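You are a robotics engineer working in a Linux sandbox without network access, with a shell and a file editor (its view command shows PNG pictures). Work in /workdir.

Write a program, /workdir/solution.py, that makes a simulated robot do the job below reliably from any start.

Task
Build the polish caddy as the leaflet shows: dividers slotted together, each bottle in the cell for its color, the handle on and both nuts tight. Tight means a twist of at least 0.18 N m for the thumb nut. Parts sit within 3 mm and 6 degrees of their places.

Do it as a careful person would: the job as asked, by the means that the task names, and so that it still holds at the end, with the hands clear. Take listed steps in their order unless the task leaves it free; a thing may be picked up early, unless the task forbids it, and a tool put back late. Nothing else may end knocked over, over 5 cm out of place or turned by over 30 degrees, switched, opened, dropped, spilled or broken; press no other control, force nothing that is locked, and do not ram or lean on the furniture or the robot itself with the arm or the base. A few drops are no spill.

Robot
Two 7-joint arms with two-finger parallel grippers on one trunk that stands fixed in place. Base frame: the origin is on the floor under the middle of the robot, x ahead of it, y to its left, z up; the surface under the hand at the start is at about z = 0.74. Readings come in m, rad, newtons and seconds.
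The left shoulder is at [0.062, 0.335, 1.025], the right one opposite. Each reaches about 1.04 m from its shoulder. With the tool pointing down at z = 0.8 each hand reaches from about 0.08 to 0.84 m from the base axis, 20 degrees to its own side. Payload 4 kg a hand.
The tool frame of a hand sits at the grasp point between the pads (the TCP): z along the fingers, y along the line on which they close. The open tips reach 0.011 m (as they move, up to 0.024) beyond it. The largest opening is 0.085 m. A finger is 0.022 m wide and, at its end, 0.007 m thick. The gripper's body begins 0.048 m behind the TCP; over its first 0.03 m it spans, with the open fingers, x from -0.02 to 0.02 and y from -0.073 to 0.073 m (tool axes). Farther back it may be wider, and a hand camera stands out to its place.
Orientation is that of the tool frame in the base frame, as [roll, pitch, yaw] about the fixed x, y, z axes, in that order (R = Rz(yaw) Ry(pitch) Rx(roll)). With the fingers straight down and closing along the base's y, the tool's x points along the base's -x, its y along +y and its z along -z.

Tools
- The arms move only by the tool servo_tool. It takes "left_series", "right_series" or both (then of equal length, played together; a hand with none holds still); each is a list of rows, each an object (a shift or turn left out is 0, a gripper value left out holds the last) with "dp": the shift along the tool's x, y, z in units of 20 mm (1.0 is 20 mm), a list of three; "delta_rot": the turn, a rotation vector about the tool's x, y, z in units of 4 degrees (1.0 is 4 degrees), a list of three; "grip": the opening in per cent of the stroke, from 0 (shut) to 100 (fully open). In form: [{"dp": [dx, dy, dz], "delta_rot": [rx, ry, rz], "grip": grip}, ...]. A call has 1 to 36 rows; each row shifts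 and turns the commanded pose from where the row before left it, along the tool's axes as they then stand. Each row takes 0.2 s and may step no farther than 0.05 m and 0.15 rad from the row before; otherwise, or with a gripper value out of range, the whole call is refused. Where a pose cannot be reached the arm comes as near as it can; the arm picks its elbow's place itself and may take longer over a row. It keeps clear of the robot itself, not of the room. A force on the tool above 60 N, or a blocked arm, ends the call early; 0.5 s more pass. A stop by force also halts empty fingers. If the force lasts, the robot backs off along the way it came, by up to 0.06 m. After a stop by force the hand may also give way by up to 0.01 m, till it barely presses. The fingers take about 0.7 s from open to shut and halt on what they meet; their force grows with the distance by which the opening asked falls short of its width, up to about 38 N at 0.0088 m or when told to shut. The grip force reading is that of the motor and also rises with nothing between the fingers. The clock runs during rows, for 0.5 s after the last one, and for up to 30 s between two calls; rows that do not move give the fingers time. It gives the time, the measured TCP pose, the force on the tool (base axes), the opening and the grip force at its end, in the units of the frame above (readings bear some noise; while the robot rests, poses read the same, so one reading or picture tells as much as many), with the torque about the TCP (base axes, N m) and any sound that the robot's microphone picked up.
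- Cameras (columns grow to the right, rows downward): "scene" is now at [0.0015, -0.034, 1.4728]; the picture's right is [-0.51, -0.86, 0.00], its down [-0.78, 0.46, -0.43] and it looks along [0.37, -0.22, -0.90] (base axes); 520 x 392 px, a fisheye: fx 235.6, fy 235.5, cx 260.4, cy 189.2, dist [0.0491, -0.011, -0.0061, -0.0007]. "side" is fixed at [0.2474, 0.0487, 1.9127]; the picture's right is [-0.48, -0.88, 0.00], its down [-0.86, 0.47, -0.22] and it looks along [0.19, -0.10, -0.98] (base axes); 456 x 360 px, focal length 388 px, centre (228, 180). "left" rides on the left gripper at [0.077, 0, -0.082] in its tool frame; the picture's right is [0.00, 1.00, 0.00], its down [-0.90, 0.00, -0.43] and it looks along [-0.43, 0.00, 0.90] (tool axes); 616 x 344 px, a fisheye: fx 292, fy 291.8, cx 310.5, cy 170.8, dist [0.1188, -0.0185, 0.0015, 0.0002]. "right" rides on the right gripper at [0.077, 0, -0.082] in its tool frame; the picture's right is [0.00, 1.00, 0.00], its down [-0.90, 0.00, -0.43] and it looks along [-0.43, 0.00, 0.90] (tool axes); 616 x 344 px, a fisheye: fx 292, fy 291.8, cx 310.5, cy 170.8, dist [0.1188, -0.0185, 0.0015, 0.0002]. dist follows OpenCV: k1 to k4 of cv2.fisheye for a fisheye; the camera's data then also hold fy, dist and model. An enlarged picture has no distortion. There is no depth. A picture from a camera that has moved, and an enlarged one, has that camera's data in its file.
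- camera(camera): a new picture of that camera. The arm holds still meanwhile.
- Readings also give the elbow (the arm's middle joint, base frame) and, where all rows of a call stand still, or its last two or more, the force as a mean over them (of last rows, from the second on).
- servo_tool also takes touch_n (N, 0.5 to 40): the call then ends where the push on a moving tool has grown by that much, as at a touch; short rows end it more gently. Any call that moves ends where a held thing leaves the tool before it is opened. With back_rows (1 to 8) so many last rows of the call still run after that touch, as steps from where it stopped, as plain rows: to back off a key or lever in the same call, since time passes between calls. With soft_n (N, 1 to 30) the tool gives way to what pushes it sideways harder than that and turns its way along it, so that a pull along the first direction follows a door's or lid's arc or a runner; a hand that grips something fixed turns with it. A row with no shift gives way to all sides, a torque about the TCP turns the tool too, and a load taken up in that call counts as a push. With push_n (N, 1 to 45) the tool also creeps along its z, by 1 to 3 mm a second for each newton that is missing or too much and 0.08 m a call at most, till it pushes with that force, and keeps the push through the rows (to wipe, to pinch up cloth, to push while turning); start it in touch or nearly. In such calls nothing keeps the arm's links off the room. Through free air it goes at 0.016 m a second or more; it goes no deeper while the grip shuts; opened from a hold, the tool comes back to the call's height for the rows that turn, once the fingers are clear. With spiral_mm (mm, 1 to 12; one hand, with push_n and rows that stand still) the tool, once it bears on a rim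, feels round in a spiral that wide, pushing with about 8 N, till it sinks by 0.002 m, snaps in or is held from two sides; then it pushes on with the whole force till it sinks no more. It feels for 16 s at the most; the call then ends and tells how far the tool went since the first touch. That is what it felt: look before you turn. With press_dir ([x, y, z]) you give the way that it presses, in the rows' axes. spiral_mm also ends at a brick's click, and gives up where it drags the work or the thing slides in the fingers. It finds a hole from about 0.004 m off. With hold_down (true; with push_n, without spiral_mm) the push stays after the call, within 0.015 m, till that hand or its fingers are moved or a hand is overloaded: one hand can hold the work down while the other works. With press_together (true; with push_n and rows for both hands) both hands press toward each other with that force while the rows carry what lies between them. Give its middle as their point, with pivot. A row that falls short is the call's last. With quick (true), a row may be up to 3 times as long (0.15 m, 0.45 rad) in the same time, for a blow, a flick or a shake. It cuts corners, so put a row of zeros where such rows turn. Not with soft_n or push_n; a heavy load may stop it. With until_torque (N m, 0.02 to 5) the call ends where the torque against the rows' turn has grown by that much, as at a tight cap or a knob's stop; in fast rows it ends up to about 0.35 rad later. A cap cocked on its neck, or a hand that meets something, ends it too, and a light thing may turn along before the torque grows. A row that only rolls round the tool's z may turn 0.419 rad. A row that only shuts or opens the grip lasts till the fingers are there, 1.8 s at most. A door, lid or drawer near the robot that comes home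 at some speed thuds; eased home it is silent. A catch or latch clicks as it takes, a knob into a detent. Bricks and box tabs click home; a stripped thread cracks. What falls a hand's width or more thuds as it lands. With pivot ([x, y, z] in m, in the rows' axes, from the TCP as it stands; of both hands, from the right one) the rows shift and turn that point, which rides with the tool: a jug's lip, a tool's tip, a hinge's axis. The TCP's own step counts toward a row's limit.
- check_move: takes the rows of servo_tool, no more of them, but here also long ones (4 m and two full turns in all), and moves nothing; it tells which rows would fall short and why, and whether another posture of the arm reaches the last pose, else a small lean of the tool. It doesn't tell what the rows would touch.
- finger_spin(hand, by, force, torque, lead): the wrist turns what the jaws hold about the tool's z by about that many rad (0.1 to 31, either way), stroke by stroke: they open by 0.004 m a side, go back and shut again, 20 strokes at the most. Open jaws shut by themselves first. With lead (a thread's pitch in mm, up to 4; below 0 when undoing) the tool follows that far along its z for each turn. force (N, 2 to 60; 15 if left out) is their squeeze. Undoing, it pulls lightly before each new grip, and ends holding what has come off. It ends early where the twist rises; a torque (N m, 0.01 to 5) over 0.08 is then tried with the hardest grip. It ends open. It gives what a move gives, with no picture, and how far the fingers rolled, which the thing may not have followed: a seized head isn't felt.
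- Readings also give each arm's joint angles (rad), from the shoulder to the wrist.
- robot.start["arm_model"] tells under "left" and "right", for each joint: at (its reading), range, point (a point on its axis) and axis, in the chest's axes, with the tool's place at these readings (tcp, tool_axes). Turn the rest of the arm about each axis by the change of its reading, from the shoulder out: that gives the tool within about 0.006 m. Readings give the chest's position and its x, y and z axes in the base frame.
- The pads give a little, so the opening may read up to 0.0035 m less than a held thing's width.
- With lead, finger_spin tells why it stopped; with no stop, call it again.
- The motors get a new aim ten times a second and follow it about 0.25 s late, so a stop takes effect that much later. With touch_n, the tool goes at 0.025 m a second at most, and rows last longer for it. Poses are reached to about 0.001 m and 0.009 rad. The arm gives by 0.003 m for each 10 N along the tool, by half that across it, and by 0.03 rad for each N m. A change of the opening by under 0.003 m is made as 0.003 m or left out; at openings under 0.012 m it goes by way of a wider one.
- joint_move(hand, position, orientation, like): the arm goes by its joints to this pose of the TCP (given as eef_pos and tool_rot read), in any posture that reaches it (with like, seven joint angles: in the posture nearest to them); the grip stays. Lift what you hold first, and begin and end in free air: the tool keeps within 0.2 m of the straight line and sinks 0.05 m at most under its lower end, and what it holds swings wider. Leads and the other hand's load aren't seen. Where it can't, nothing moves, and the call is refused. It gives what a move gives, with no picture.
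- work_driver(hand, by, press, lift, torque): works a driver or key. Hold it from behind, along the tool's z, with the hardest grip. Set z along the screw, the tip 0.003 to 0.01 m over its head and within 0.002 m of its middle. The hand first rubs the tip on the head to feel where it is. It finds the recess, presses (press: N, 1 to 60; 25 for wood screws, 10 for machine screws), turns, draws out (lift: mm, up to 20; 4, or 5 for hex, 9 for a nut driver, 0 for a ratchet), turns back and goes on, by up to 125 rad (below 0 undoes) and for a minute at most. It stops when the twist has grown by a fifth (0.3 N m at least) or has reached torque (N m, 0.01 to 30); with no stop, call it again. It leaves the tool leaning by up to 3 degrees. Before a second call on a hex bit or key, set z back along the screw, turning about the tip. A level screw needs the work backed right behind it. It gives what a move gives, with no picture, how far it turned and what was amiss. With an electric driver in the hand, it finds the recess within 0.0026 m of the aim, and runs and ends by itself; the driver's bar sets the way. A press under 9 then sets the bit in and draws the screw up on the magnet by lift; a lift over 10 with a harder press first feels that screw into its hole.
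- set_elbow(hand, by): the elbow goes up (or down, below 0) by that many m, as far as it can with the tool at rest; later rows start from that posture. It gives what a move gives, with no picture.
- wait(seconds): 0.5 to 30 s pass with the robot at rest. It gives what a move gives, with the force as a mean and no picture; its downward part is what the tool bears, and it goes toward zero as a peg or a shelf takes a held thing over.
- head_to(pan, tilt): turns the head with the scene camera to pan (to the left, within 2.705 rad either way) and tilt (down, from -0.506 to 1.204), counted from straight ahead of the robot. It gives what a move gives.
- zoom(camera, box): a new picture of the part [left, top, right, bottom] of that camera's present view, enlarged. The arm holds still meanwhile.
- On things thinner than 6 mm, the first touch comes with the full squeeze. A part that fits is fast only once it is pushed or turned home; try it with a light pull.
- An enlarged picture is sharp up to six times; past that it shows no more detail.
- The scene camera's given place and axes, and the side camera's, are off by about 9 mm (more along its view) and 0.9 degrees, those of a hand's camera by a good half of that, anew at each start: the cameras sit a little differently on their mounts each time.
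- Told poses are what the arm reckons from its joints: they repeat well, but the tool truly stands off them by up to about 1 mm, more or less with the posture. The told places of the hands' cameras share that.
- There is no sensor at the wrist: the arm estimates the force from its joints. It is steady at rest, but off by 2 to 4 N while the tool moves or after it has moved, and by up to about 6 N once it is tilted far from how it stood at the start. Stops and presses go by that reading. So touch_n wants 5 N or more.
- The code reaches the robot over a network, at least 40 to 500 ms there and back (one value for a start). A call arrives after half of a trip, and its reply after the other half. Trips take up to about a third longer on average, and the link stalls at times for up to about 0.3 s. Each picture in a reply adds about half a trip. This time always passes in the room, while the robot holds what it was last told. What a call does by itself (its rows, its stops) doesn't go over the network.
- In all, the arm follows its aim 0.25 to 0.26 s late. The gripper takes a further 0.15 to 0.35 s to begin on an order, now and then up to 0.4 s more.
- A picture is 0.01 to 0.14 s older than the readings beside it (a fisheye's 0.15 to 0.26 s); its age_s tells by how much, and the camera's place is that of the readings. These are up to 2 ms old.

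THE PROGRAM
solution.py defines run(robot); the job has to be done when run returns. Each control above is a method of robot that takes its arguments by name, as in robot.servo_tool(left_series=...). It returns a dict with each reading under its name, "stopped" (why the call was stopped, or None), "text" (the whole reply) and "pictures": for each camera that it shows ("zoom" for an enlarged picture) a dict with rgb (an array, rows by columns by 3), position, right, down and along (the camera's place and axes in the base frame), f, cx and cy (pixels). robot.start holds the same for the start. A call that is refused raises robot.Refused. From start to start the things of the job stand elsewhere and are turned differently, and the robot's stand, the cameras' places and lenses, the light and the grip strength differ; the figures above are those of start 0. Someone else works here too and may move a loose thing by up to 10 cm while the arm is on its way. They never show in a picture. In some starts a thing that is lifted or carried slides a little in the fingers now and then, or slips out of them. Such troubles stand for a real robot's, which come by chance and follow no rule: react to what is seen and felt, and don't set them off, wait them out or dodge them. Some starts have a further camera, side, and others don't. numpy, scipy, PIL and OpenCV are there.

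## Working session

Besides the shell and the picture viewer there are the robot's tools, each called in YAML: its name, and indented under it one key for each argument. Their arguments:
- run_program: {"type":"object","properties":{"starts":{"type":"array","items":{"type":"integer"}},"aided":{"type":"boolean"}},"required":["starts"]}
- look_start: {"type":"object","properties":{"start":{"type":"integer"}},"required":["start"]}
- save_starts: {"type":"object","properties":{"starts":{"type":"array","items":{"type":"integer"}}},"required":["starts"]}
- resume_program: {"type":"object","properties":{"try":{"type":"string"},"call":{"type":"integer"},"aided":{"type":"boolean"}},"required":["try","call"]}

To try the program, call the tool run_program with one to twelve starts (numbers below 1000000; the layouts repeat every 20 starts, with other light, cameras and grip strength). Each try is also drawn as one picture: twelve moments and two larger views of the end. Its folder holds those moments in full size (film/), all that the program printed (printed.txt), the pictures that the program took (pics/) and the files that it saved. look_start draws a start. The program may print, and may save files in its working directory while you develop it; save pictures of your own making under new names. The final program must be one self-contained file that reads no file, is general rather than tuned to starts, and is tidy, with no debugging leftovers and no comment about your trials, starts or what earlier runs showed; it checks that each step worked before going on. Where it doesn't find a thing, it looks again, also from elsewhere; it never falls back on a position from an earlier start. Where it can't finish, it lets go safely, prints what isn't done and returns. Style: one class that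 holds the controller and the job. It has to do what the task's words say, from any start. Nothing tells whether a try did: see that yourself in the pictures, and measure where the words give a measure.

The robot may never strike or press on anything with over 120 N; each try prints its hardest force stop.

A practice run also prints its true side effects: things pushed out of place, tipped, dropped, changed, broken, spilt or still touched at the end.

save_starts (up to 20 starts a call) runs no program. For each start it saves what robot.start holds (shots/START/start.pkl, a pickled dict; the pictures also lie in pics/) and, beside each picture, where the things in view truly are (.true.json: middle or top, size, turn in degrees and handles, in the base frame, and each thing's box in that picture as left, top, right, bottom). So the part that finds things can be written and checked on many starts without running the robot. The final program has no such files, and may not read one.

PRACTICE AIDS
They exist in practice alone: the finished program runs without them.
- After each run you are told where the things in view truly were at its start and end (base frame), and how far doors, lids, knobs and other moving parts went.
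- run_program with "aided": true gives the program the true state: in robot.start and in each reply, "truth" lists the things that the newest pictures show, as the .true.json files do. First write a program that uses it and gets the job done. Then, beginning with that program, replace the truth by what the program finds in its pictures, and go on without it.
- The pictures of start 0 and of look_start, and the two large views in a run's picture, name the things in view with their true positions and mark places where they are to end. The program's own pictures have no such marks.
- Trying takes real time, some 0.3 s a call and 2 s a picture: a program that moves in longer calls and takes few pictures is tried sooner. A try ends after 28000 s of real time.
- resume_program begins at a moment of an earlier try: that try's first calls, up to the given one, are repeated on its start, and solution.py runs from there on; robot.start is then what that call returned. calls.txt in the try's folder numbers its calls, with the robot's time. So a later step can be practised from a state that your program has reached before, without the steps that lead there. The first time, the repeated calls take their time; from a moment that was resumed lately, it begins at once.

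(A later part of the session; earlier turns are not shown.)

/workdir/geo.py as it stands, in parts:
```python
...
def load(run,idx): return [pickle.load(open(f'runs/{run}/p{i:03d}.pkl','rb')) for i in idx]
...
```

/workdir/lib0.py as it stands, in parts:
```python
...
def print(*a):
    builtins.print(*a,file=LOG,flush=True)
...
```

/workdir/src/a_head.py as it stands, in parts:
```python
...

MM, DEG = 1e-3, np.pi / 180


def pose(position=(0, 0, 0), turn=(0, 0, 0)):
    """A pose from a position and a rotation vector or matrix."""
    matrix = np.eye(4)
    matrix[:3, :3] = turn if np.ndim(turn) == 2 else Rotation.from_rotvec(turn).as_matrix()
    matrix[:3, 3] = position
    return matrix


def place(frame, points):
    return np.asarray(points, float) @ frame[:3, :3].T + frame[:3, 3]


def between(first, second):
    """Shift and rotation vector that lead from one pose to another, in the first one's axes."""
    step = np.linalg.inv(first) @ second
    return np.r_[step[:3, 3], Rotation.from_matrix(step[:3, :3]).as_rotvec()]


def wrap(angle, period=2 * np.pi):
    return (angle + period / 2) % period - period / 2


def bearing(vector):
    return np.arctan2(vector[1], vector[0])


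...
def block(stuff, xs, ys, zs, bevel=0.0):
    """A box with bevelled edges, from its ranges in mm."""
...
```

```bash
cd /workdir && cat lib0.py && cat shape.py && cat t11.py && cat mos.py
```

```text
import numpy as np, cv2, pickle, time
from scipy.spatial.transform import Rotation as Rot
LOG=open('log.txt','a') if __name__!='lib0' else None
import builtins
def print(*a):
    builtins.print(*a,file=LOG,flush=True)
DOWN=np.diag([-1.0,1.0,-1.0])
def Rz(a): return Rot.from_euler('z',a).as_matrix()
def Rx(a): return Rot.from_euler('x',a).as_matrix()
def Ry(a): return Rot.from_euler('y',a).as_matrix()
def project(pic,P):
    P=np.asarray(P,float); d=P-np.asarray(pic['position'])
    x,y,z=d@np.asarray(pic['right']),d@np.asarray(pic['down']),d@np.asarray(pic['along'])
    if pic.get('model')=='fisheye':
        r=np.hypot(x,y)+1e-12; t=np.arctan2(r,z); k=pic['dist']
        s=t*(1+k[0]*t**2+k[1]*t**4+k[2]*t**6+k[3]*t**8)/r
        return np.stack([pic['cx']+pic['f']*x*s,pic['cy']+pic['fy']*y*s],-1)
    return np.stack([pic['cx']+pic['f']*x/z,pic['cy']+pic['f']*y/z],-1)
class Ctl:
    def __init__(s,robot):
        s.robot=robot; s.last=robot.start; s.n=0
    def call(s,name,**k):
        r=getattr(s.robot,name)(**k)
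        if 'left_eef_pos' in r: s.last=r
        return r
    def pose(s,h):
        return np.array(s.last[h+'_eef_pos']),Rot.from_euler('xyz',s.last[h+'_tool_rot']).as_matrix()
    def rows(s,p,R,p1,R1,step=0.04,rstep=0.14,grip=None):
        rv=Rot.from_matrix(R.T@R1).as_rotvec()
        n=int(max(1,np.ceil(np.linalg.norm(p1-p)/step),np.ceil(np.linalg.norm(rv)/rstep)))
        out=[]
        for i in range(n):
            Ri=R@Rot.from_rotvec(rv*i/n).as_matrix()
            row={'dp':(Ri.T@(p1-p)/n/0.02).tolist(),'delta_rot':(rv/n/np.radians(4)).tolist()}
            if grip is not None: row['grip']=grip
            out.append(row)
        return out
    def move(s,h,p1,R1=None,step=0.04,grip=None,**k):
        p,R=s.pose(h); R1=R if R1 is None else R1; p1=np.array(p1,float)
        rows=s.rows(p,R,p1,R1,step,grip=grip)
        for i in range(0,len(rows),36):
            r=s.call('servo_tool',**{h+'_series':rows[i:i+36]},**k)
            if r['stopped']: break
        p,R=s.pose(h)
        print(h,'move',np.round(p1,4),'err mm',np.round((p-p1)*1e3,1),'rot',np.round(np.degrees(Rot.from_matrix(R@R1.T).as_rotvec()),2),'F',r[h+'_ft_force'],'w',r[h+'_width'],r['stopped'],r['time_s'])
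        return r
    def grip(s,h,g,n=1):
        r=s.call('servo_tool',**{h+'_series':[{'grip':g}]*n})
        print(h,'grip',g,r[h+'_width'],r[h+'_gripper_force'],r[h+'_ft_force'],r['time_s'])
        return r
    def zoom(s,cam,box):
        return s.call('zoom',camera=cam,box=[int(round(b)) for b in box])['pictures']['zoom']
    def cam(s,cam):
        return s.call('camera',camera=cam)['pictures'][cam]
    def camera_now(s,h):
        p,R=s.pose(h); pic=dict(s.robot.start['pictures'][h]); pic.pop('rgb')
        p0=np.array(s.robot.start[h+'_eef_pos']); R0=Rot.from_euler('xyz',s.robot.start[h+'_tool_rot']).as_matrix()
        pic['position']=p+R@R0.T@(pic['position']-p0)
        for k in ('right','down','along'): pic[k]=R@R0.T@pic[k]
        return pic
    def look(s,h,P,size):
        cam=s.camera_now(h); uv=project(cam,P); r=size/2/np.linalg.norm(np.array(P)-cam['position'])*cam['f']
        H,W=s.robot.start['pictures'][h]['rgb'].shape[:2]
        box=[max(0,uv[0]-r),max(0,uv[1]-r),min(W,uv[0]+r),min(H,uv[1]+r)]
        try: return s.keep(h,s.zoom(h,box))
        except s.robot.Refused as e: print('refused',box,e)
    def keep(s,h,pic):
        pic=dict(pic); pic['hand']=h; pic['tcp']=s.pose(h); pic['width']=s.last[h+'_width']; pic['q']=s.last[h+'_joint angles']
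        pickle.dump(pic,open(f'p{s.n:03d}.pkl','wb')); cv2.imwrite(f'p{s.n:03d}.png',pic['rgb'][:,:,::-1]); s.n+=1
        return pic
    def aim(s,h,P,dist,yaw,tilt=0.0,roll=0.0):
        R=Rz(yaw)@Ry(tilt)@Rx(roll)@DOWN
        along=R@np.array([-0.43,0,0.903])
        return s.move(h,np.array(P)-dist*along-R@np.array([0.077,0,-0.082]),R)
    def shoulder(s,h): return np.array(s.robot.start['arm_model'][h]['point'][1])+s.robot.start['chest position']
    def heading(s,R):
        z=R[:,2]; ax=np.cross([0,0,-1.0],z); n=np.linalg.norm(ax)
        lean=ax/max(n,1e-9)*np.arctan2(n,-z[2]); x=Rot.from_rotvec(-lean).apply(R[:,0])
        return np.arctan2(x[1],x[0]),lean
    def orient(s,yaw,lean=(0,0,0)):
        return Rot.from_rotvec(lean).as_matrix()@Rz(yaw)@np.diag([1.0,-1,-1])
    def az(s,h,p):
        d=np.array(p)-s.shoulder(h); return np.arctan2(d[1],d[0])
    def go(s,h,p1,R1=None,step=0.04,grip=None,quiet=False,**k):
        wrap=lambda a:(a+np.pi)%(2*np.pi)-np.pi
        p,R=s.pose(h); R1=R if R1 is None else R1; p1=np.array(p1,float)
        y0,l0=s.heading(R); y1,l1=s.heading(R1)
        q7=s.last[h+'_joint angles'][6]*s.robot.start['arm_model'][h]['axis'][6][2]
        t0=q7+wrap(y0-s.az(h,p)-q7); t1=wrap(y1-s.az(h,p1))
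        dy=t1-t0+wrap(s.az(h,p1)-s.az(h,p))
        n=int(max(1,np.ceil(np.linalg.norm(p1-p)/step),np.ceil((abs(dy)+np.linalg.norm(l1-l0))/0.14)))
        rows=[]; pa,Ra=p,R
        for i in range(1,n+1):
            pb=p+(p1-p)*i/n; Rb=s.orient(y0+dy*i/n,l0+(l1-l0)*i/n)
            row={'dp':(Ra.T@(pb-pa)/0.02).tolist(),'delta_rot':(Rot.from_matrix(Ra.T@Rb).as_rotvec()/np.radians(4)).tolist()}
            if grip is not None: row['grip']=grip
            rows.append(row); pa,Ra=pb,Rb
        for i in range(0,len(rows),36):
            r=s.call('servo_tool',**{h+'_series':rows[i:i+36]},**k)
            if r['stopped']: break
        p,R=s.pose(h)
        if not quiet: print(h,'go',np.round(p1,4),'err',np.round((p-p1)*1e3,1),np.round(np.degrees(Rot.from_matrix(R@R1.T).as_rotvec()),2),'F',r[h+'_ft_force'],'q',np.round(r[h+'_joint angles'],2),r['stopped'],r['time_s'])
        return r
    def nudge(s,h,d,rot=(0,0,0),n=1,**k):
        R=s.pose(h)[1]
        return s.call('servo_tool',**{h+'_series':[{'dp':(R.T@np.array(d)/0.02/n).tolist(),'delta_rot':(R.T@np.array(rot)/np.radians(4)/n).tolist()}]*n},**k)
# offline: shape fitting
import pickle,sys
exec(open('src/a_head.py').read())
from mos import mosaic
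np.set_printoptions(precision=2,suppress=True,linewidth=200)
HE0=np.array([0,-0.0022,-0.0075,0.004,0.004,0.005])
def view(run,i,he=HE0):
    p=pickle.load(open(f'runs/{run}/p{i:03d}.pkl','rb')); R=p['tcp'][1]
    D=Rotation.from_rotvec(R@he[3:]).as_matrix()
    C=Rotation.from_matrix(np.c_[p['right'],p['down'],p['along']]).as_matrix()
    return Record(rgb=p['rgb'],f=p['f'],c=np.array([p['cx'],p['cy']]),pose=pose(p['position']+R@he[:3],D@C),tcp=pose(*p['tcp']),width=p['width'],name=f'{run}/{i}')
def proj(v,P):
    q=place(np.linalg.inv(v.pose),P); return v.c+v.f*q[...,:2]/q[...,2:]
def ray(v,uv): return v.pose[:3,:3]@np.r_[(np.array(uv)-v.c)/v.f,1]
def onz(v,uv,z): d=ray(v,uv); o=v.pose[:3,3]; return o+d*(z-o[2])/d[2]
def tri(*obs):
    A=np.zeros((3,3)); b=np.zeros(3)
    for v,uv in obs:
        d=ray(v,uv); d/=np.linalg.norm(d); M=np.eye(3)-np.outer(d,d); A+=M; b+=M@v.pose[:3,3]
    return np.linalg.solve(A,b)
def draw(v,items,scale=1,crop=None):
    im=v.rgb[:,:,::-1].copy()
    if scale!=1: im=cv2.resize(im,None,fx=scale,fy=scale,interpolation=cv2.INTER_CUBIC)
    for T,pieces in items:
        for p in pieces:
            P=place(T,p.points)
            if place(np.linalg.inv(v.pose),P)[:,2].min()<0.01: continue
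            uv=(proj(v,P)+.5)*scale-.5
            if np.abs(uv).max()>2e4: continue
            h=cv2.convexHull(uv.astype(np.float32))
            cv2.polylines(im,[np.round(h*16).astype(np.int32)],True,(0,255,0),1,cv2.LINE_AA,4)
    return im
TABLE=0.74
TINT=np.array([[1,-0.5,0.08],[0,1,0.08],[-1,-0.5,0.08]])
COLOURS=dict(table=(140,140,140),marble=(200,200,200),walnut=(110,70,50),birch=(175,145,105),brass=(150,105,25),robot=(30,30,30),
 blue=(30,70,190),white=(220,220,220),pink=(220,110,160))
exec(open('src/b_parts.py').read())
exec('class V:'+open('src/d_fit.py').read())
E_=V()
def fingers(w):
    g=w*500; tip=-32.5+np.sqrt(57**2-(g-5.5)**2); out=[]
    for s in (-1,1):
        out.append(block('robot',(-12.5,12.5),(s*(g-1),s*(g+9)),(tip-40,tip+1.5)))
        out.append(block('robot',(-9,9),(s*g,s*(g+17)),(tip-40,tip-5)))
        out.append(block('robot',(-20,20),(s*(g-3),s*76),(-60,tip-33)))
    out.append(block('robot',(-38,38),(-45,45),(-120,-60)))
    return out
_view=view
def view(run,i,he=HE0,play=(1,2)):
    v=_view(run,i,he); v.centre=v.c; v.blur=max(1.0,v.f/1750); v.mount=None; v.play=np.repeat([play[0]*MM,play[1]*1e-3],3)
    v.arms=[Record(pose=v.tcp,pieces=fingers(v.width))]
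    return v
def thing(pieces,T,play): return Record(pieces=pieces,pose=T,play=np.array(play)*[MM,MM,MM,DEG,DEG,DEG])
def show(edge,things,scale=1):
    v=edge.view; im=cv2.resize(v.rgb[:,:,::-1].copy(),None,fx=scale,fy=scale,interpolation=cv2.INTER_CUBIC)
    uv=E_.slopes(edge,things)[1]
    for p,m,s,n in zip(uv,edge.miss,edge.strength,edge.noise):
        cv2.circle(im,tuple(np.round(((p+.5)*scale-.5)*16).astype(int)),16,(0,255,0) if abs(m)<3*n and s>0.5 else (0,0,255),-1,cv2.LINE_AA,4)
    return im
def shapefit(views,make,params,free,things,scenery=(),reaches=(2,1,0.6,0.6),mounts=()):
    """make(params) sets the pieces of things; joint GN on shape + poses by alternation with Schur-free full solve"""
    for reach in reaches:
        make(params); edges=E_.fit(views,things,list(scenery),[reach*MM],mounts)
        # linear weights of each sample on piece points
        base=[np.vstack([p.points for p in t.pieces]) for t in things]
        rows=[];rhs=[];items=things+views
        D=[]
        for k in free:
            q=dict(params); q[k]+=0.05; make(q); D.append([np.vstack([p.points for p in t.pieces])-b for t,b in zip(things,base)])
        make(params)
        for e in edges:
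            spots,uv,sl=E_.slopes(e,things); J=np.zeros((len(uv),len(free)+6*len(items)))
            for o,t in enumerate(things):
                m=np.flatnonzero(e.owner==o)
                if not len(m): continue
                # find segment
                segs=[];off=0
                for p in t.pieces:
                    u=E_.pixels(e.view,place(t.pose,p.points))[0]; r=cv2.convexHull(u.astype(np.float32),returnPoints=False)[:,0]+off; off+=len(p.points)
                    segs.append(np.c_[r,np.roll(r,-1)])
                segs=np.vstack(segs); A=base[o][segs[:,0]]; B=base[o][segs[:,1]]-A
                tt=np.clip(((e.points[m,None]-A)*B).sum(2)/(B*B).sum(1).clip(1e-14),0,1)
                j=np.linalg.norm(A+tt[...,None]*B-e.points[m,None],axis=2).argmin(1); tt=tt[np.arange(len(m)),j][:,None]
                for c,d in enumerate(D):
                    J[m,c]=(((d[o][segs[j,0]]*(1-tt)+d[o][segs[j,1]]*tt)@t.pose[:3,:3].T)*sl[m]).sum(1)/0.05
                J[m,len(free)+6*o:len(free)+6*o+6]=E_.leverage(t.pose,spots[m],sl[m])
            o=len(things)+[i for i,v in enumerate(views) if v is e.view][0]
            J[:,len(free)+6*o:len(free)+6*o+6]=-E_.leverage(e.view.pose,spots,sl)
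            sp=np.hypot(e.noise,0.3*reach*MM*np.linalg.norm(sl,axis=1)); w=np.sqrt(e.trust*e.strength/(3*sp)**2/(1+(e.miss/sp)**2)**2)
            rows.append(J*w[:,None]); rhs.append(e.miss*w)
        J=np.vstack(rows); r=np.concatenate(rhs)
        H=J.T@J+np.diag(np.r_[np.full(len(free),0.2),np.concatenate([1/np.maximum(i.play,1e-7)**2 for i in items])])
        d=np.linalg.solve(H,J.T@r); sd=np.sqrt(np.diag(np.linalg.inv(H)))
        for c,k in enumerate(free): params[k]+=d[c]
        for o,it in enumerate(items): it.pose=it.pose@pose(*np.split(d[len(free)+6*o:len(free)+6*o+6],2))
    make(params); edges=E_.fit(views,things,list(scenery),[reach*MM],mounts)
    print(' '.join(f'{k}={params[k]:.2f}±{sd[c]:.2f}' for c,k in enumerate(free)))
    print('match',[round(t.match,2) for t in things],'rms px',[round(float(np.median(np.abs(e.miss))),2) for e in edges])
    return edges
from shape import *
import json
B=base_pieces()
NOM=pose((0.077,0,-0.0824),Rotation.from_matrix(np.array([[0,1,0],[-0.9029,0,-0.4298],[-0.4298,0,0.9029]]).T).as_matrix())
for s in range(10):
    tr=json.load(open(f'shots/{s}/pics/000_scene.true.json'))['things']; tr=[t for t in tr if t['name']=='caddy base']
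    if not tr: continue
    c=tr[0]['centre']
    for hand,ids,fi in (('left',range(8,14),(5,6)),('right',range(21,27),(18,19))):
      line=f'{s} {hand:5s}'
      for mode in ('told','eef'):
        vs=[view(f'007_start{s}',i,he=np.zeros(6),play=(0.5,1.5)) for i in ids]
        if mode=='eef':
            for v in vs: v.pose=v.tcp@NOM
        M=Record(pose=np.eye(4),play=np.repeat([6*MM,0.01],3))
        for v in vs: v.mount=M
        p0=[v.pose.copy() for v in vs]
        C=thing(B,pose((c[0]+0.006,c[1]-0.006,0.74),(0,0,(tr[0]['yaw']+2)*DEG)),(20,20,0,0,0,5))
        E_.fit(vs,[C],[],np.array([16,10,6,3,1.5,0.8])*MM,[M])
        d=np.array([between(a@M.pose,v.pose) for a,v in zip(p0,vs)])
        # where a point near the finger tips appears, relative to the tool
        tip=np.array([0,0,0.02]); 
        line+=f' | {mode} m={C.match:.2f} err {((C.pose[:2,3]-c[:2])*1e3).round(1)} M {(between(np.eye(4),M.pose)*1e3).round(1)} rms {(d[:,:3].std()*1e3):.2f} {(d[:,3:].std()*1e3):.2f}'
        if mode=='eef': pickle.dump(NOM@M.pose,open(f'v/mount_{s}_{hand}.pkl','wb'))
        else: pickle.dump(M.pose,open(f'v/mtold_{s}_{hand}.pkl','wb'))
      print(line)
import sys,cv2,numpy as np
def mosaic(files,out,cols=2,scale=1.0,label=True):
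    ims=[cv2.imread(f) if isinstance(f,str) else f for f in files]
    ims=[cv2.resize(i,None,fx=scale,fy=scale,interpolation=cv2.INTER_CUBIC if scale>1 else cv2.INTER_AREA) for i in ims]
    h=max(i.shape[0] for i in ims); w=max(i.shape[1] for i in ims)
    rows=(len(ims)+cols-1)//cols
    M=np.zeros((rows*h,cols*w,3),np.uint8)
    for k,i in enumerate(ims):
        i=i.copy()
        if label and isinstance(files[k],str): cv2.putText(i,files[k].split('/')[-1][:-4],(2,12),0,0.45,(0,0,255),1)
        M[k//cols*h:k//cols*h+i.shape[0],k%cols*w:k%cols*w+i.shape[1]]=i
    cv2.imwrite(out,M)
if __name__=='__main__':
    mosaic(sys.argv[4:],sys.argv[1],int(sys.argv[2]),float(sys.argv[3]))
```

View /workdir/start0/pics/000_scene.png

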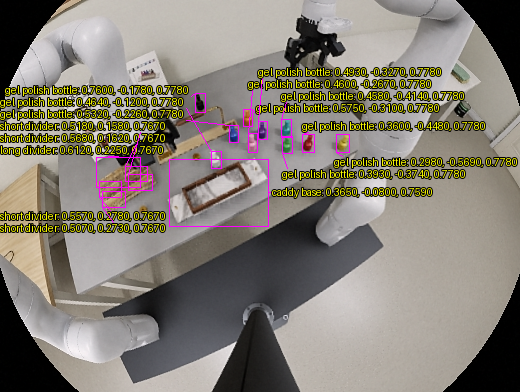

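```bash
cd /workdir && ls runs runs/007_start3 shots/3 shots/3/pics && python3 -c "
import pickle,json
s=pickle.load(open('shots/3/start.pkl','rb'))
for k,v in s.items():
    if k=='pictures':
        for c,p in v.items(): print(c,{a:(b.shape if a=='rgb' else b) for a,b in p.items()})
    elif k=='text': pass
    else: print(k,v)
print(json.load(open('shots/3/pics/000_scene.true.json')))
" && cat e4.py | head -80
```

```text
runs:
002_start0
003_start0
004_start1
005_start0
006_start0
007_start0
007_start1
007_start2
007_start3
007_start4
007_start5
007_start6
007_start7
007_start8
007_start9
008_start0
009_start0
010_start0
011_start0
012_start0
013_start0

runs/007_start3:
calls.txt
film
film.png
p000.pkl
p000.png
p001.pkl
p001.png
p002.pkl
p002.png
p003.pkl
p003.png
p004.pkl
p004.png
p005.pkl
p005.png
p006.pkl
p006.png
p007.pkl
p007.png
p008.pkl
p008.png
p009.pkl
p009.png
p010.pkl
p010.png
p011.pkl
p011.png
p012.pkl
p012.png
p013.pkl
p013.png
p014.pkl
p014.png
p015.pkl
p015.png
p016.pkl
p016.png
p017.pkl
p017.png
p018.pkl
p018.png
p019.pkl
p019.png
p020.pkl
p020.png
p021.pkl
p021.png
p022.pkl
p022.png
p023.pkl
p023.png
p024.pkl
p024.png
p025.pkl
p025.png
p026.pkl
p026.png
p027.pkl
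p027.png
pics
printed.txt
solution.py

shots/3:
pics
start.pkl

shots/3/pics:
000_left.json
000_left.png
000_left.true.json
000_right.json
000_right.png
000_right.true.json
000_scene.json
000_scene.png
000_scene.true.json
000_side.json
000_side.png
000_side.true.json
stopped None
time_s 0.0
left_eef_pos [0.3743, 0.0339, 1.0386]
left_tool_rot [3.14, 0.0, 3.14]
left_ft_force [0.0, 0.0, 0.0]
left_ft_torque [0.0, 0.0, 0.0]
left_width 0.0851
left_gripper_force 0.0
left_joint angles [0.675, 0.312, -0.105, 1.51, 0.033, 1.323, 2.358]
left_elbow [0.164, 0.2541, 1.425]
right_eef_pos [0.4966, -0.3957, 1.0354]
right_tool_rot [-3.14, 0.001, -3.142]
right_ft_force [0.0, 0.0, 0.0]
right_ft_torque [0.0, 0.0, 0.0]
right_width 0.0851
right_gripper_force 0.1
right_joint angles [0.578, 0.49, 1.15, 1.517, -0.45, 1.424, -2.546]
right_elbow [0.2351, -0.2269, 1.3929]
chest position [0.0001, -0.0001, 1.0249]
chest axes [[1.0, -0.0004, 0.0], [0.0004, 1.0, 0.0], [0.0, 0.0, 1.0]]
head pan, tilt [-0.318, 0.997]
scene {'position': array([ 0.017 , -0.024 ,  1.4822]), 'right': array([-0.3124, -0.9499,  0.    ]), 'down': array([-0.7972,  0.2622, -0.5437]), 'along': array([ 0.5165, -0.1699, -0.8393]), 'f': 235.6, 'cx': 260.4, 'cy': 189.2, 'fy': 235.5, 'dist': array([ 0.0491, -0.011 , -0.0061, -0.0007]), 'model': 'fisheye', 'age_s': 0.175, 'rgb': (392, 520, 3)}
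right {'position': array([ 0.4187, -0.3951,  1.1177]), 'right': array([ 9.e-04,  1.e+00, -4.e-04]), 'down': array([ 9.017e-01, -6.000e-04,  4.324e-01]), 'along': array([ 4.324e-01, -8.000e-04, -9.017e-01]), 'f': 292.0, 'cx': 310.5, 'cy': 170.8, 'fy': 291.8, 'dist': array([ 0.1188, -0.0185,  0.0015,  0.0002]), 'model': 'fisheye', 'age_s': 0.169, 'rgb': (344, 616, 3)}
left {'position': array([0.2975, 0.0339, 1.1209]), 'right': array([0.0036, 1.    , 0.0018]), 'down': array([ 0.9027, -0.004 ,  0.4303]), 'along': array([ 4.303e-01,  2.000e-04, -9.027e-01]), 'f': 292.0, 'cx': 310.5, 'cy': 170.8, 'fy': 291.8, 'dist': array([ 0.1188, -0.0185,  0.0015,  0.0002]), 'model': 'fisheye', 'age_s': 0.209, 'rgb': (344, 616, 3)}
side {'position': array([0.5486, 0.1299, 1.848 ]), 'right': array([-0.7728,  0.6346,  0.    ]), 'down': array([ 0.6236,  0.7594, -0.1857]), 'along': array([-0.1179, -0.1435, -0.9826]), 'f': 323.4, 'cx': 228.0, 'cy': 180.0, 'age_s': 0.099, 'rgb': (360, 456, 3)}
arm_model {'left': {'at': [0.67632, 0.31206, -0.10524, 1.50954, 0.03368, 1.32313, 2.35794], 'range': [[-3.05433, 3.05433], [-2.19911, 2.19911], [-3.05433, 3.05433], [0.03491, 2.53073], [-3.05433, 3.05433], [-2.04204, 2.04204], [-3.05433, 3.05433]], 'point': [[0.06, 0.33, -0.1284], [0.0634, 0.3342, 0.0], [0.1177, 0.2987, 0.2002], [0.1637, 0.2537, 0.4006], [0.3021, 0.1065, 0.3494], [0.3746, 0.0338, 0.3233], [0.3744, 0.0339, 0.1559]], 'axis': [[0.0, 0.0, -1.0], [0.6259, 0.7799, 0.0], [0.2395, -0.1922, 0.9517], [0.7004, 0.713, -0.0323], [0.6857, -0.6848, -0.2466], [0.7067, 0.7075, 0.0004], [-0.0008, 0.0014, -1.0]], 'slides': [False, False, False, False, False, False, False], 'tcp': [0.3743, 0.0341, 0.0138], 'tool_axes': [[-1.0, 0.0012, 0.0008], [0.0012, 1.0, 0.0014], [-0.0008, 0.0014, -1.0]]}, 'right': {'at': [0.57805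, 0.49044, 1.15052, 1.51721, -0.44977, 1.42384, -2.54696], 'range': [[-3.05433, 3.05433], [-2.19911, 2.19911], [-3.05433, 3.05433], [0.03491, 2.53073], [-3.05433, 3.05433], [-2.04204, 2.04204], [-3.05433, 3.05433]], 'point': [[0.06, -0.33, -0.1284], [0.0629, -0.3345, 0.0], [0.1494, -0.2857, 0.1856], [0.2353, -0.2266, 0.3684], [0.4092, -0.3369, 0.3355], [0.4962, -0.3954, 0.3202], [0.4965, -0.3954, 0.1527]], 'axis': [[0.0, 0.0, 1.0], [-0.5464, 0.8375, 0.0], [-0.3945, -0.2574, -0.8821], [0.4515, 0.7818, -0.4301], [-0.8203, 0.5533, 0.1447], [0.5592, 0.829, 0.0], [-0.0015, 0.0009, 1.0]], 'slides': [False, False, False, False, False, False, False], 'tcp': [0.4967, -0.3955, 0.0107], 'tool_axes': [[-1.0, -0.0011, -0.0015], [-0.0011, 1.0, -0.0009], [0.0015, -0.0009, -1.0]]}}
{'time_s': 0.0, 'things': [{'name': 'caddy base', 'centre': [0.539, -0.127, 0.759], 'size': [0.336, 0.095, 0.038], 'yaw': -89.0, 'tilt': 0, 'foot_top_z': [0.74, 0.778], 'box': [199, 157, 289, 201]}, {'name': 'long divider', 'centre': [0.499, 0.21, 0.767], 'size': [0.206, 0.003, 0.038], 'yaw': -73.0, 'tilt': 0, 'foot_top_z': [0.748, 0.786], 'box': [131, 190, 183, 224]}, {'name': 'short divider', 'centre': [0.434, 0.251, 0.767], 'size': [0.086, 0.003, 0.038], 'yaw': -73.0, 'tilt': 0, 'foot_top_z': [0.748, 0.786], 'box': [136, 217, 160, 234]}, {'name': 'short divider', 'centre': [0.468, 0.14, 0.767], 'size': [0.086, 0.003, 0.038], 'yaw': -73.0, 'tilt': 0, 'foot_top_z': [0.748, 0.786], 'box': [164, 201, 188, 217]}, {'name': 'short divider', 'centre': [0.386, 0.237, 0.767], 'size': [0.086, 0.003, 0.038], 'yaw': -73.0, 'tilt': 0, 'foot_top_z': [0.748, 0.786], 'box': [140, 227, 166, 246]}, {'name': 'short divider', 'centre': [0.42, 0.126, 0.767], 'size': [0.086, 0.003, 0.038], 'yaw': -73.0, 'tilt': 0, 'foot_top_z':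 [0.748, 0.786], 'box': [170, 211, 194, 228]}, {'name': 'gel polish bottle', 'centre': [0.528, -0.495, 0.778], 'size': [0.033, 0.033, 0.077], 'yaw': -150.0, 'tilt': 0, 'foot_top_z': [0.74, 0.817], 'box': [325, 144, 336, 161]}, {'name': 'gel polish bottle', 'centre': [0.365, -0.568, 0.778], 'size': [0.033, 0.033, 0.077], 'yaw': 171.0, 'tilt': 0, 'foot_top_z': [0.74, 0.817], 'box': [360, 175, 367, 187]}, {'name': 'gel polish bottle', 'centre': [0.429, -0.548, 0.778], 'size': [0.033, 0.033, 0.077], 'yaw': -21.0, 'tilt': 0, 'foot_top_z': [0.74, 0.817], 'box': [347, 159, 360, 176]}, {'name': 'gel polish bottle', 'centre': [0.71, -0.261, 0.778], 'size': [0.033, 0.033, 0.077], 'yaw': 116.0, 'tilt': 0, 'foot_top_z': [0.74, 0.817], 'box': [259, 126, 267, 143]}, {'name': 'gel polish bottle', 'centre': [0.413, -0.378, 0.778], 'size': [0.033, 0.033, 0.077], 'yaw': -107.0, 'tilt': 0, 'foot_top_z': [0.74, 0.817], 'box': [313, 173, 324, 190]}, {'name': 'gel polish bottle', 'centre': [0.38, -0.315, 0.778], 'size': [0.033, 0.033, 0.077], 'yaw': 146.0, 'tilt': 0, 'foot_top_z': [0.74, 0.817], 'box': [302, 185, 311, 203]}, {'name': 'gel polish bottle', 'centre': [0.582, -0.356, 0.778], 'size': [0.033, 0.033, 0.077], 'yaw': 3.0, 'tilt': 0, 'foot_top_z': [0.74, 0.817], 'box': [290, 142, 299, 159]}, {'name': 'gel polish bottle', 'centre': [0.766, -0.295, 0.778], 'size': [0.033, 0.033, 0.077], 'yaw': 95.0, 'tilt': 0, 'foot_top_z': [0.74, 0.817], 'box': [262, 117, 269, 132]}, {'name': 'gel polish bottle', 'centre': [0.616, -0.514, 0.778], 'size': [0.033, 0.033, 0.077], 'yaw': 53.0, 'tilt': 0, 'foot_top_z': [0.74, 0.817], 'box': [320, 128, 330, 145]}, {'name': 'gel polish bottle', 'centre': [0.38, 0.004, 0.778], 'size': [0.033, 0.033, 0.077], 'yaw': 117.0, 'tilt': 0, 'foot_top_z': [0.74, 0.817],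 'box': [214, 212, 226, 228]}]}
def run(robot):
    c=Ctl(robot); d=np.radians
    T=[t for t in robot.start['truth'] if t['name']=='caddy base']
    park={'left':[0.3,0.55,1.08],'right':[0.3,-0.55,1.08]}
    for h in ('left','right'):
        c.go(h,park[h],c.orient(c.az(h,park[h])))
    c.call('head_to',pan=0.15,tilt=0.62)
    r=robot.zoom(camera='scene',box=[150,120,370,290]); c.keep('left',r['pictures']['zoom'])   #0
    c.call('head_to',pan=-0.1,tilt=0.98)
    r=robot.zoom(camera='scene',box=[80,40,440,340]); c.keep('left',r['pictures']['zoom'])   #1
    T+=[t for t in r['truth'] if t['name']=='caddy base']
    C=np.array(T[0]['centre'])
    for h,s in (('left',1),('right',-1)):
        c.go(h,[0.55,0.2 if s>0 else -0.35,1.08],c.orient(0,[0,-d(18),0]))
        c.keep(h,c.cam(h))                      #2 / 15
        c.keep(h,c.zoom(h,[0,0,344,344]))
        c.keep(h,c.zoom(h,[272,0,616,344]))
        c.keep(h,c.zoom(h,[100,195,240,335]))   #5 / 18
        c.keep(h,c.zoom(h,[380,195,520,335]))
        c.keep(h,c.zoom(h,[140,4,480,344]))     #7 / 20
        S=c.shoulder(h); v=C[:2]-S[:2]; n=np.linalg.norm(v); P=S[:2]+v/n*min(n,0.66)
        for z in (0.93,1.01):
            for a in (-80,0,80):
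                c.go(h,[P[0],P[1],z],c.orient(c.az(h,C)+d(a*(1 if z<1 else -1))))
                c.look(h,C,0.30)                #8..13 / 21..26
        c.keep(h,c.cam(h))
        c.go(h,park[h],c.orient(c.az(h,park[h])))
```

```bash
cd /workdir && python3 mos.py v/a.png 2 1.0 runs/007_start{0,1,2,3}/p001.png && python3 -c "
import pickle
p=pickle.load(open('runs/007_start0/p001.pkl','rb')); print({k:(v.shape if k=='rgb' else v) for k,v in p.items()})"
```

```text
{'position': array([ 0.0218, -0.0078,  1.4835]), 'right': array([-0.1003, -0.995 ,  0.    ]), 'down': array([-0.8249,  0.0831, -0.5591]), 'along': array([ 0.5563, -0.0561, -0.8291]), 'f': 234.0, 'cx': 260.7, 'cy': 258.1, 'age_s': 0.196, 'rgb': (520, 520, 3), 'hand': 'left', 'tcp': (array([0.2995, 0.5498, 1.081 ]), array([[ 0.73981566,  0.67280528, -0.00241717],
       [ 0.67280963, -0.73981088,  0.0026579 ],
       [ 0.        , -0.00359265, -0.99999355]])), 'width': 0.0853, 'q': [-0.393, 0.028, 0.365, 1.719, -0.007, 1.396, 0.021]}
```

View /workdir/v/a.png

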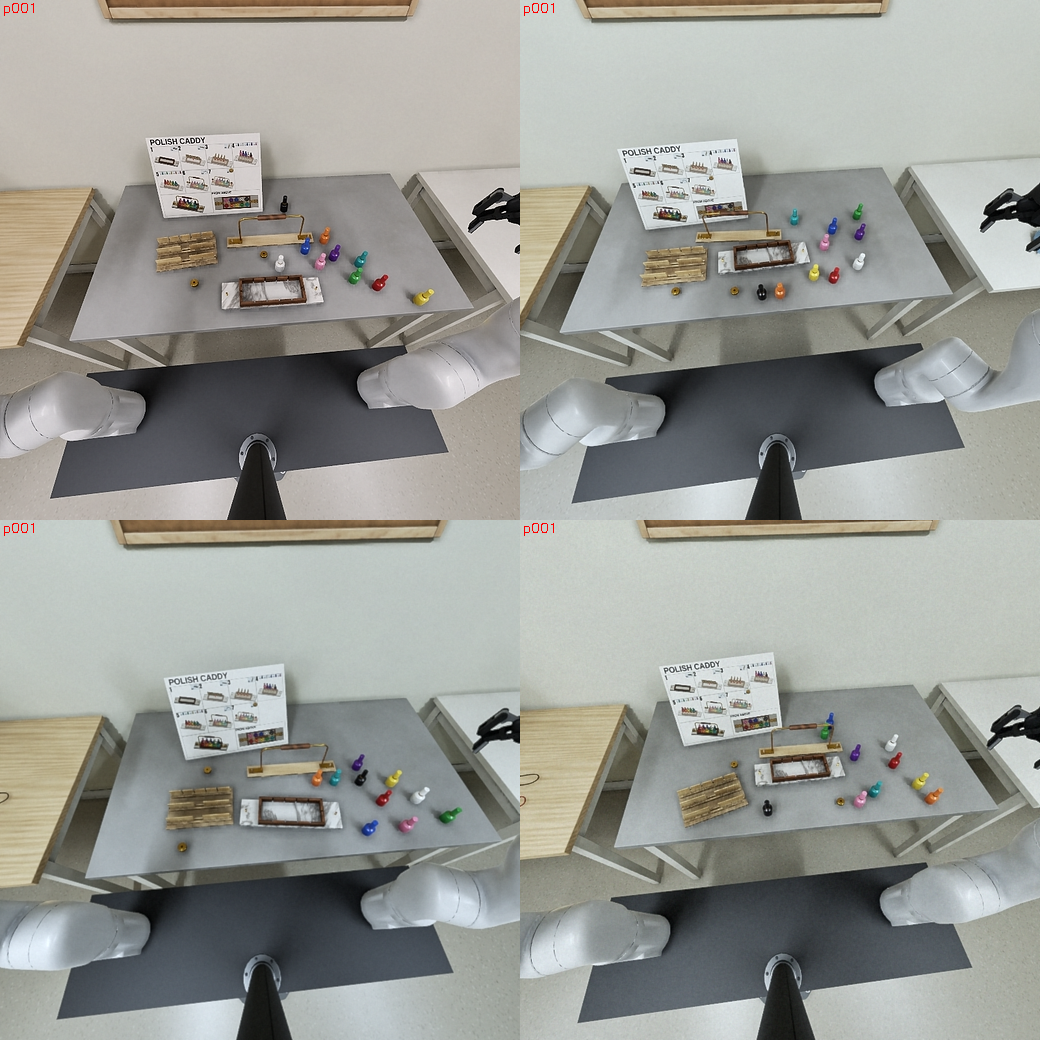

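```bash
cd /workdir && head -30 runs/011_start0/calls.txt | cut -c1-220; cat e9.py | head -120
```

```text
1 6.3 s servo_tool
2 8.0 s head_to
3 8.4 s camera
4 15.3 s servo_tool
5 17.4 s servo_tool
6 19.1 s servo_tool
7 19.5 s zoom
8 21.4 s servo_tool
9 23.1 s servo_tool
10 23.6 s zoom
11 25.5 s servo_tool
12 25.9 s zoom
13 26.5 s zoom
14 30.1 s servo_tool
15 31.6 s servo_tool
16 33.5 s servo_tool
17 36.0 s servo_tool
18 38.0 s servo_tool
19 40.2 s servo_tool
20 40.6 s zoom
21 44.0 s servo_tool
22 46.1 s servo_tool
23 48.0 s servo_tool
24 49.1 s servo_tool
25 50.2 s servo_tool
26 51.3 s servo_tool
27 52.4 s servo_tool
28 53.5 s servo_tool
29 54.7 s servo_tool
30 55.1 s zoom
def scene(c,P,r=25):
    uv=project(c.sc,P); return c.keep('left',c.zoom('scene',[uv[0]-r,uv[1]-r,uv[0]+r,uv[1]+r]))
def run(robot):
    c=Ctl(robot); d=np.radians; h='left'
    c.last=c.call('wait',seconds=0.5)
    c.sc=c.cam('scene')
    S=c.pose(h)[0]; print(S,c.last['left_ft_force'],c.last['left_ft_torque'])
    def side():
        p=c.cam('right'); uv=project(p,S+[0,0,0.04]); c.keep('right',c.zoom('right',[uv[0]-90,max(0,uv[1]-90),uv[0]+90,min(344,uv[1]+90)]))
    a=d(35); R=c.orient(d(10),-d(75)*np.array([-np.sin(d(10)),np.cos(d(10)),0]))
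    def rows(ang,n,dz=0,g=None):
        r={'delta_rot':[0,0,ang/n/4],'dp':[0,0,dz/n/20]}
        if g is not None: r['grip']=g
        return [r]*n
    def rep(tag,r): print(tag,((c.pose(h)[0]-S)*1e3).round(1),np.degrees(c.heading(c.pose(h)[1])[0]).round(1),r['left_width'],r['left_gripper_force'],r['left_ft_force'],r['left_ft_torque'],r['time_s'],(r['stopped'] or '')[:70],r.get('sound',''))
    rep('turn',c.call('servo_tool',left_series=rows(30,3,0.08),until_torque=0.25))
    for k in range(16):
        r=c.call('servo_tool',left_series=[{'grip':38}]+rows(-60,3)+[{}]+[{'grip':0}])
        if k<3: rep('back',r)
        r=c.call('servo_tool',left_series=rows(60,4,0.167),until_torque=0.25); rep('turn',r)
        if k%5==0: c.keep(h,c.zoom(h,[210,60,410,290])); scene(c,S,35)
        if r['stopped']: print(r['text']); break
    c.grip(h,38); c.keep(h,c.zoom(h,[210,60,410,290]))
    c.go(h,S+[0,0,0.15],c.pose(h)[1]); c.go(h,S+[0,0,0.15],c.orient(d(90)));c.go(h,S+[0.04,0.0,0.10],c.orient(d(90)))
    c.look(h,S-[0,0,0.025],0.06)
    P=np.array([0.42,0.12,1.0]); c.go(h,P,c.orient(0))
    c.go('right',[0.42,-0.3,1.02],c.orient(d(60)))
    c.go('right',[0.42,-0.2,1.0],c.orient(d(90),[d(85),0,0]))
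    c.keep('right',c.cam('right'))
    p=c.cam('right'); uv=project(p,P+[0,0,0.08]); c.keep('right',c.zoom('right',[uv[0]-110,max(0,uv[1]-110),uv[0]+110,min(344,uv[1]+110)])); pickle.dump(c.pose(h),open('a.pkl','wb'))
    c.go(h,P,c.orient(d(90)))
    c.keep('right',c.zoom('right',[uv[0]-110,max(0,uv[1]-110),uv[0]+110,min(344,uv[1]+110)])); pickle.dump(c.pose(h),open('b.pkl','wb'))
```

```bash
cd /workdir && cat >> src/b_parts.py <<'EOF'


def gripper_pieces(width):
    """The hand in its tool frame, at this opening."""
    gap = width / 2 / MM
    tip = np.sqrt(57 ** 2 - (gap - 5.5) ** 2) - 32.5
    pieces = [block("robot", (-20, 20), (-73, 73), (-90, -48)), block("robot", (-36, 36), (-38, 38), (-140, -80)),
              block("robot", (-58, 97), (-17, 17), (-124, -85)), block("robot", (-46, 46), (-46, 46), (-300, -140))]
    for side in (-1, 1):
        for half, thick, span in ((11.5, 7.5, (tip - 6, tip)), (11.5, 14, (tip - 38, tip - 6)), (20, 38, (-48, tip - 36))):
            pieces.append(block("robot", (-half, half), (gap * side, (gap + thick) * side), span))
    return pieces
EOF
cat > src/c_move.py <<'EOF'


class CaddyBuilder:
    def __init__(self, robot):
        self.robot, self.state = robot, robot.start
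        self.things, self.held = {}, {}
        self.lenses = dict(robot.start["pictures"])
        self.mounts = {hand: np.linalg.inv(self.tool(hand)) @ camera_pose(self.lenses[hand]) for hand in HANDS}
        self.mounts["scene"] = pose()
        self.shoulders, self.senses = {}, {}
        for hand in HANDS:
            arm = robot.start["arm_model"][hand]
            self.shoulders[hand] = np.add(arm["point"][1], robot.start["chest position"])
            self.senses[hand] = -np.sign(np.dot(arm["axis"][6], arm["tool_axes"][2]))

    # ---- Moving the arms ----

    def call(self, control, **arguments):
        reply = getattr(self.robot, control)(**arguments)
        if "left_eef_pos" in reply:
            self.state = reply
            for hand, grasp in self.held.items():
                grasp.part.pose = self.tool(hand) @ grasp.hold
        return reply

    def tool(self, hand):
        return pose(self.state[hand + "_eef_pos"], Rotation.from_euler("xyz", self.state[hand + "_tool_rot"]).as_matrix())

    def outward(self, hand, tool):
        """From the shoulder to the wrist."""
        return place(tool, (0, 0, -WRIST)) - self.shoulders[hand]

    def twist(self, hand, tool):
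        """Roughly the angle of the last joint at this pose."""
        return wrap(attitude(tool)[0] - bearing(self.outward(hand, tool)))

    def reaches(self, hand, tool):
        span = self.outward(hand, tool)
        length = np.linalg.norm(span)
        if not 0.3 < length < UPPER_ARM + FOREARM - 0.018:
            return False
        slope = np.arcsin(span[2] / length) - np.arccos((length ** 2 + FOREARM ** 2 - UPPER_ARM ** 2) / (2 * length * FOREARM))
        forearm = np.r_[np.cos(slope) * span[:2] / np.hypot(*span[:2]), np.sin(slope)]
        return forearm @ tool[:3, 2] > np.cos(108 * DEG)

    def within_reach(self, hand, tool):
        """This pose, drawn toward the shoulder as far as needed."""
        for _ in range(50):
            if self.reaches(hand, tool):
                break
            span = self.outward(hand, tool) * (1, 1, 0)
            tool = pose(span * (-0.01 if np.linalg.norm(span) > 0.35 else 0.01) / np.linalg.norm(span)) @ tool
        return tool

    def follow(self, hand, poses, **options):
        """Leads the tool through these poses; tells whether nothing stopped it."""
        poses = [self.tool(hand)] + list(poses)
        steps = [between(a, b) for a, b in zip(poses, poses[1:])]
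        rows = [{"dp": (step[:3] / 0.02).tolist(), "delta_rot": (step[3:] / (4 * DEG)).tolist()} for step in steps]
        for first in range(0, len(rows), 36):
            if self.call("servo_tool", **{hand + "_series": rows[first:first + 36]}, **options)["stopped"]:
                return False
        return True

    def move(self, hand, goal, stride=0.03, **options):
        """Straight to a pose."""
        start = self.tool(hand)
        step = between(start, goal)
        count = int(max(np.linalg.norm(step[:3]) / stride, np.linalg.norm(step[3:]) / 0.12)) + 1
        return self.follow(hand, [start @ pose(*np.split(step * k / count, 2)) for k in range(1, count + 1)], **options)

    def swing(self, hand, goal):
        """Poses from here to the goal, turning the way that keeps the last joint in its range."""
        start = self.tool(hand)
        (heading, lean), (_, new_lean) = attitude(start), attitude(goal)
        joint = self.senses[hand] * self.state[hand + "_joint angles"][6]
        turn = self.twist(hand, goal) - joint - wrap(self.twist(hand, start) - joint)
        turn += wrap(bearing(self.outward(hand, goal)) - bearing(self.outward(hand, start)))
        shift = goal[:3, 3] - start[:3, 3]
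        count = int(max(np.linalg.norm(shift) / 0.04, (abs(turn) + np.linalg.norm(new_lean - lean)) / 0.14)) + 1
        return [stance(start[:3, 3] + shift * t, heading + turn * t, lean + (new_lean - lean) * t)
                for t in np.linspace(0, 1, count + 1)]

    def grip(self, hand, width):
        """Drives the fingers to an opening and gives the one that they reach."""
        rows = [{"grip": float(np.clip(width / STROKE * 100, 0, 100))}]
        return self.call("servo_tool", **{hand + "_series": rows})[hand + "_width"]

    def vantage(self, hand, point, side, tilt, distance):
        """The tool pose from which the hand's camera looks at a point, from a side (a bearing) and tilted off the vertical."""
        toward = np.array([np.cos(side) * np.sin(tilt), np.sin(side) * np.sin(tilt), np.cos(tilt)])
        squint = np.arccos(self.mounts[hand][2, 2])
        tool = stance((0, 0, 0), side, (tilt - squint) * np.array([-np.sin(side), np.cos(side), 0]))
        return self.within_reach(hand, pose(point + distance * toward - place(tool, self.mounts[hand][:3, 3])) @ tool)

    def rest_pose(self, hand):
        """Beside the work, with the camera on the middle of the table."""
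        middle = np.array([0.5, -0.05, TABLE])
        away = np.array([0.3, 0.6 if hand == "left" else -0.62, 1.15]) - middle
        return self.vantage(hand, middle, bearing(away), np.arccos(away[2] / np.linalg.norm(away)), np.linalg.norm(away))

    # ---- Taking pictures ----

    def camera(self, name):
        return (camera_pose(self.lenses[name]) if name == "scene" else self.tool(name)) @ self.mounts[name]

    def look(self, name, point, size):
        """An enlarged picture that spans about this size around a point."""
        lens = self.lenses[name]
        x, y, z = place(np.linalg.inv(self.camera(name)), point)
        angle = np.arctan2(np.hypot(x, y), z)
        angle *= 1 + np.dot(lens.get("dist", np.zeros(4)), angle ** np.array([2, 4, 6, 8]))
        middle = (lens["cx"], lens["cy"]) + lens["f"] * angle * np.array([x, y]) / max(np.hypot(x, y), 1e-9)
        limits = np.array(lens["rgb"].shape[1::-1])
        span = int(np.clip(lens["f"] * size / np.linalg.norm((x, y, z)), limits[0] / 8, limits[1]))
        corner = np.clip(np.round(middle - span / 2), 0, limits - span).astype(int)
        picture = self.call("zoom", camera=name, box=[*corner.tolist(), *(corner + span).tolist()])["pictures"]["zoom"]
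        arms = [Record(pose=self.tool(hand), pieces=gripper_pieces(self.state[hand + "_width"])) for hand in HANDS]
        return Record(name=name, rgb=picture["rgb"], f=picture["f"], centre=np.array([picture["cx"], picture["cy"]]),
                      blur=max(1.0, picture["f"] / lens["f"] / 6), pose=self.camera(name), play=np.zeros(6), mount=None, arms=arms)
EOF
cat >> src/a_head.py <<'EOF'


def stance(position, heading, lean=(0, 0, 0)):
    """A tool pose: fingers down and the camera side at a heading, then leaned by a rotation vector."""
    return pose(position, (Rotation.from_rotvec(lean) * Rotation.from_euler("xz", (np.pi, heading))).as_matrix())


def attitude(tool):
    """Heading and lean of a tool pose."""
    axis = np.array([tool[1, 2], -tool[0, 2], 0])
    lean = axis / max(np.linalg.norm(axis), 1e-9) * np.arctan2(np.linalg.norm(axis), -tool[2, 2])
    return bearing(Rotation.from_rotvec(-lean).apply(tool[:3, 0])), lean


def camera_pose(picture):
    axes = np.column_stack([picture[key] for key in ("right", "down", "along")])
    return pose(picture["position"], Rotation.from_matrix(axes).as_matrix())
EOF
python3 - <<'EOF'
s=open('src/a_head.py').read()
s=s.replace("MM, DEG = 1e-3, np.pi / 180\n",'''MM, DEG = 1e-3, np.pi / 180
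HANDS = ("left", "right")
TABLE = 0.74
UPPER_ARM, FOREARM, WRIST, STROKE = 0.4208, 0.3144, 0.3095, 0.085
TINT = np.array([[1, -0.5, 0.08], [0, 1, 0.08], [-1, -0.5, 0.08]])
''')
open('src/a_head.py','w').write(s)
EOF
cat > x1.py <<'EOF'

import pickle, builtins
LOG=open('log.txt','a')
def run(robot):
    c=CaddyBuilder(robot); V=[]; truth=list(robot.start['truth'])
    def keep(v,tag):
        v.tag=tag; v.tcp={h:c.tool(h) for h in HANDS}; v.q={h:c.state[h+'_joint angles'] for h in HANDS}; v.truth=c.state.get('truth'); V.append(v); cv2.imwrite(f'{len(V)-1:02d}_{tag}.png',v.rgb[:,:,::-1])
    def go(h,T):
        ok=c.follow(h,c.swing(h,T)[1:]); print(h,ok,(between(T,c.tool(h))*1e3).round(1),round(np.degrees(c.twist(h,T))),np.degrees(c.state[h+'_joint angles']).round(),file=LOG,flush=True)
    for h in HANDS: go(h,c.rest_pose(h))
    r=c.call('head_to',pan=-0.15,tilt=1.0)
    c.lenses['scene']=(r['pictures'] if 'scene' in r.get('pictures',{}) else c.call('camera',camera='scene')['pictures'])['scene']
    print(list(r['pictures']),file=LOG)
    for y in (0.3,-0.1,-0.5): keep(c.look('scene',(0.5,y,TABLE),0.66),'scene')
    for v in V: truth+=v.truth or []
    C=np.array([t for t in truth if t['name']=='caddy base'][0]['centre'])
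    keep(c.look('scene',(0.88,0.22,TABLE+0.1),0.42),'leaflet')
    keep(c.look('scene',C,0.34),'base')
    for h in HANDS:
        keep(c.look(h,(0.55,0.15 if h=='left' else -0.25,TABLE),0.6),'rest_'+h)
        az=bearing(C-c.shoulders[h])
        for side,tilt,dist in ((az-80*DEG,25,0.27),(0,40,0.34),(az+80*DEG,25,0.36)):
            go(h,c.vantage(h,C,side,tilt*DEG,dist)); keep(c.look(h,C,0.3),'cal_'+h)
        go(h,c.rest_pose(h))
    pickle.dump((V,truth,c.mounts,c.lenses,c.shoulders),open('views.pkl','wb'))
EOF
cat src/a_head.py src/b_parts.py src/c_move.py src/d_fit.py x1.py > solution.py; python3 -c "import solution"; rm -f log.txt
```

```text
(no output)
```

run_program:
  starts: [0]
  aided: true

```text
start 0: the program ran to its end; ended at 62 s after 26 calls; force stops 0; side effects: none; picture: runs/014_start0/film.png
truly, at the start (base frame, m): caddy base middle [0.365, -0.08, 0.759], turned 89.0 degrees; long divider middle [0.612, 0.225, 0.767], turned -84.0 degrees; short divider middle [0.557, 0.278, 0.767], turned -84.0 degrees; short divider middle [0.568, 0.162, 0.767], turned -84.0 degrees; short divider middle [0.507, 0.273, 0.767], turned -84.0 degrees; short divider middle [0.518, 0.158, 0.767], turned -84.0 degrees; gel polish bottle middle [0.36, -0.448, 0.778], turned 141.0 degrees; gel polish bottle middle [0.575, -0.31, 0.778], turned 156.0 degrees; gel polish bottle middle [0.298, -0.569, 0.778], turned 84.0 degrees; gel polish bottle middle [0.393, -0.374, 0.778], turned 101.0 degrees; gel polish bottle middle [0.458, -0.414, 0.778], turned -82.0 degrees; gel polish bottle middle [0.46, -0.267, 0.778], turned -147.0 degrees; gel polish bottle middle [0.493, -0.327, 0.778], turned -20.0 degrees; gel polish bottle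 middle [0.532, -0.226, 0.778], turned 26.0 degrees; gel polish bottle middle [0.464, -0.12, 0.778], turned 131.0 degrees; gel polish bottle middle [0.76, -0.178, 0.778], turned -148.0 degrees
truly, at the end (base frame, m): caddy base middle [0.365, -0.08, 0.759], turned 89.0 degrees; long divider middle [0.612, 0.225, 0.767], turned -84.0 degrees; short divider middle [0.557, 0.278, 0.767], turned -84.0 degrees; short divider middle [0.568, 0.162, 0.767], turned -84.0 degrees; short divider middle [0.507, 0.273, 0.767], turned -84.0 degrees; short divider middle [0.518, 0.158, 0.767], turned -84.0 degrees; gel polish bottle middle [0.36, -0.448, 0.778], turned 141.0 degrees; gel polish bottle middle [0.575, -0.31, 0.778], turned 156.0 degrees; gel polish bottle middle [0.298, -0.569, 0.778], turned 84.0 degrees; gel polish bottle middle [0.393, -0.374, 0.778], turned 101.0 degrees; gel polish bottle middle [0.458, -0.414, 0.778], turned -82.0 degrees; gel polish bottle middle [0.46, -0.267, 0.778], turned -147.0 degrees; gel polish bottle middle [0.493, -0.327, 0.778], turned -20.0 degrees; gel polish bottle middle [0.532, -0.226, 0.778], turned 26.0 degrees; gel polish bottle middle [0.464, -0.12, 0.778], turned 131.0 degrees; gel polish bottle middle [0.76, -0.178, 0.778], turned -148.0 degrees
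```

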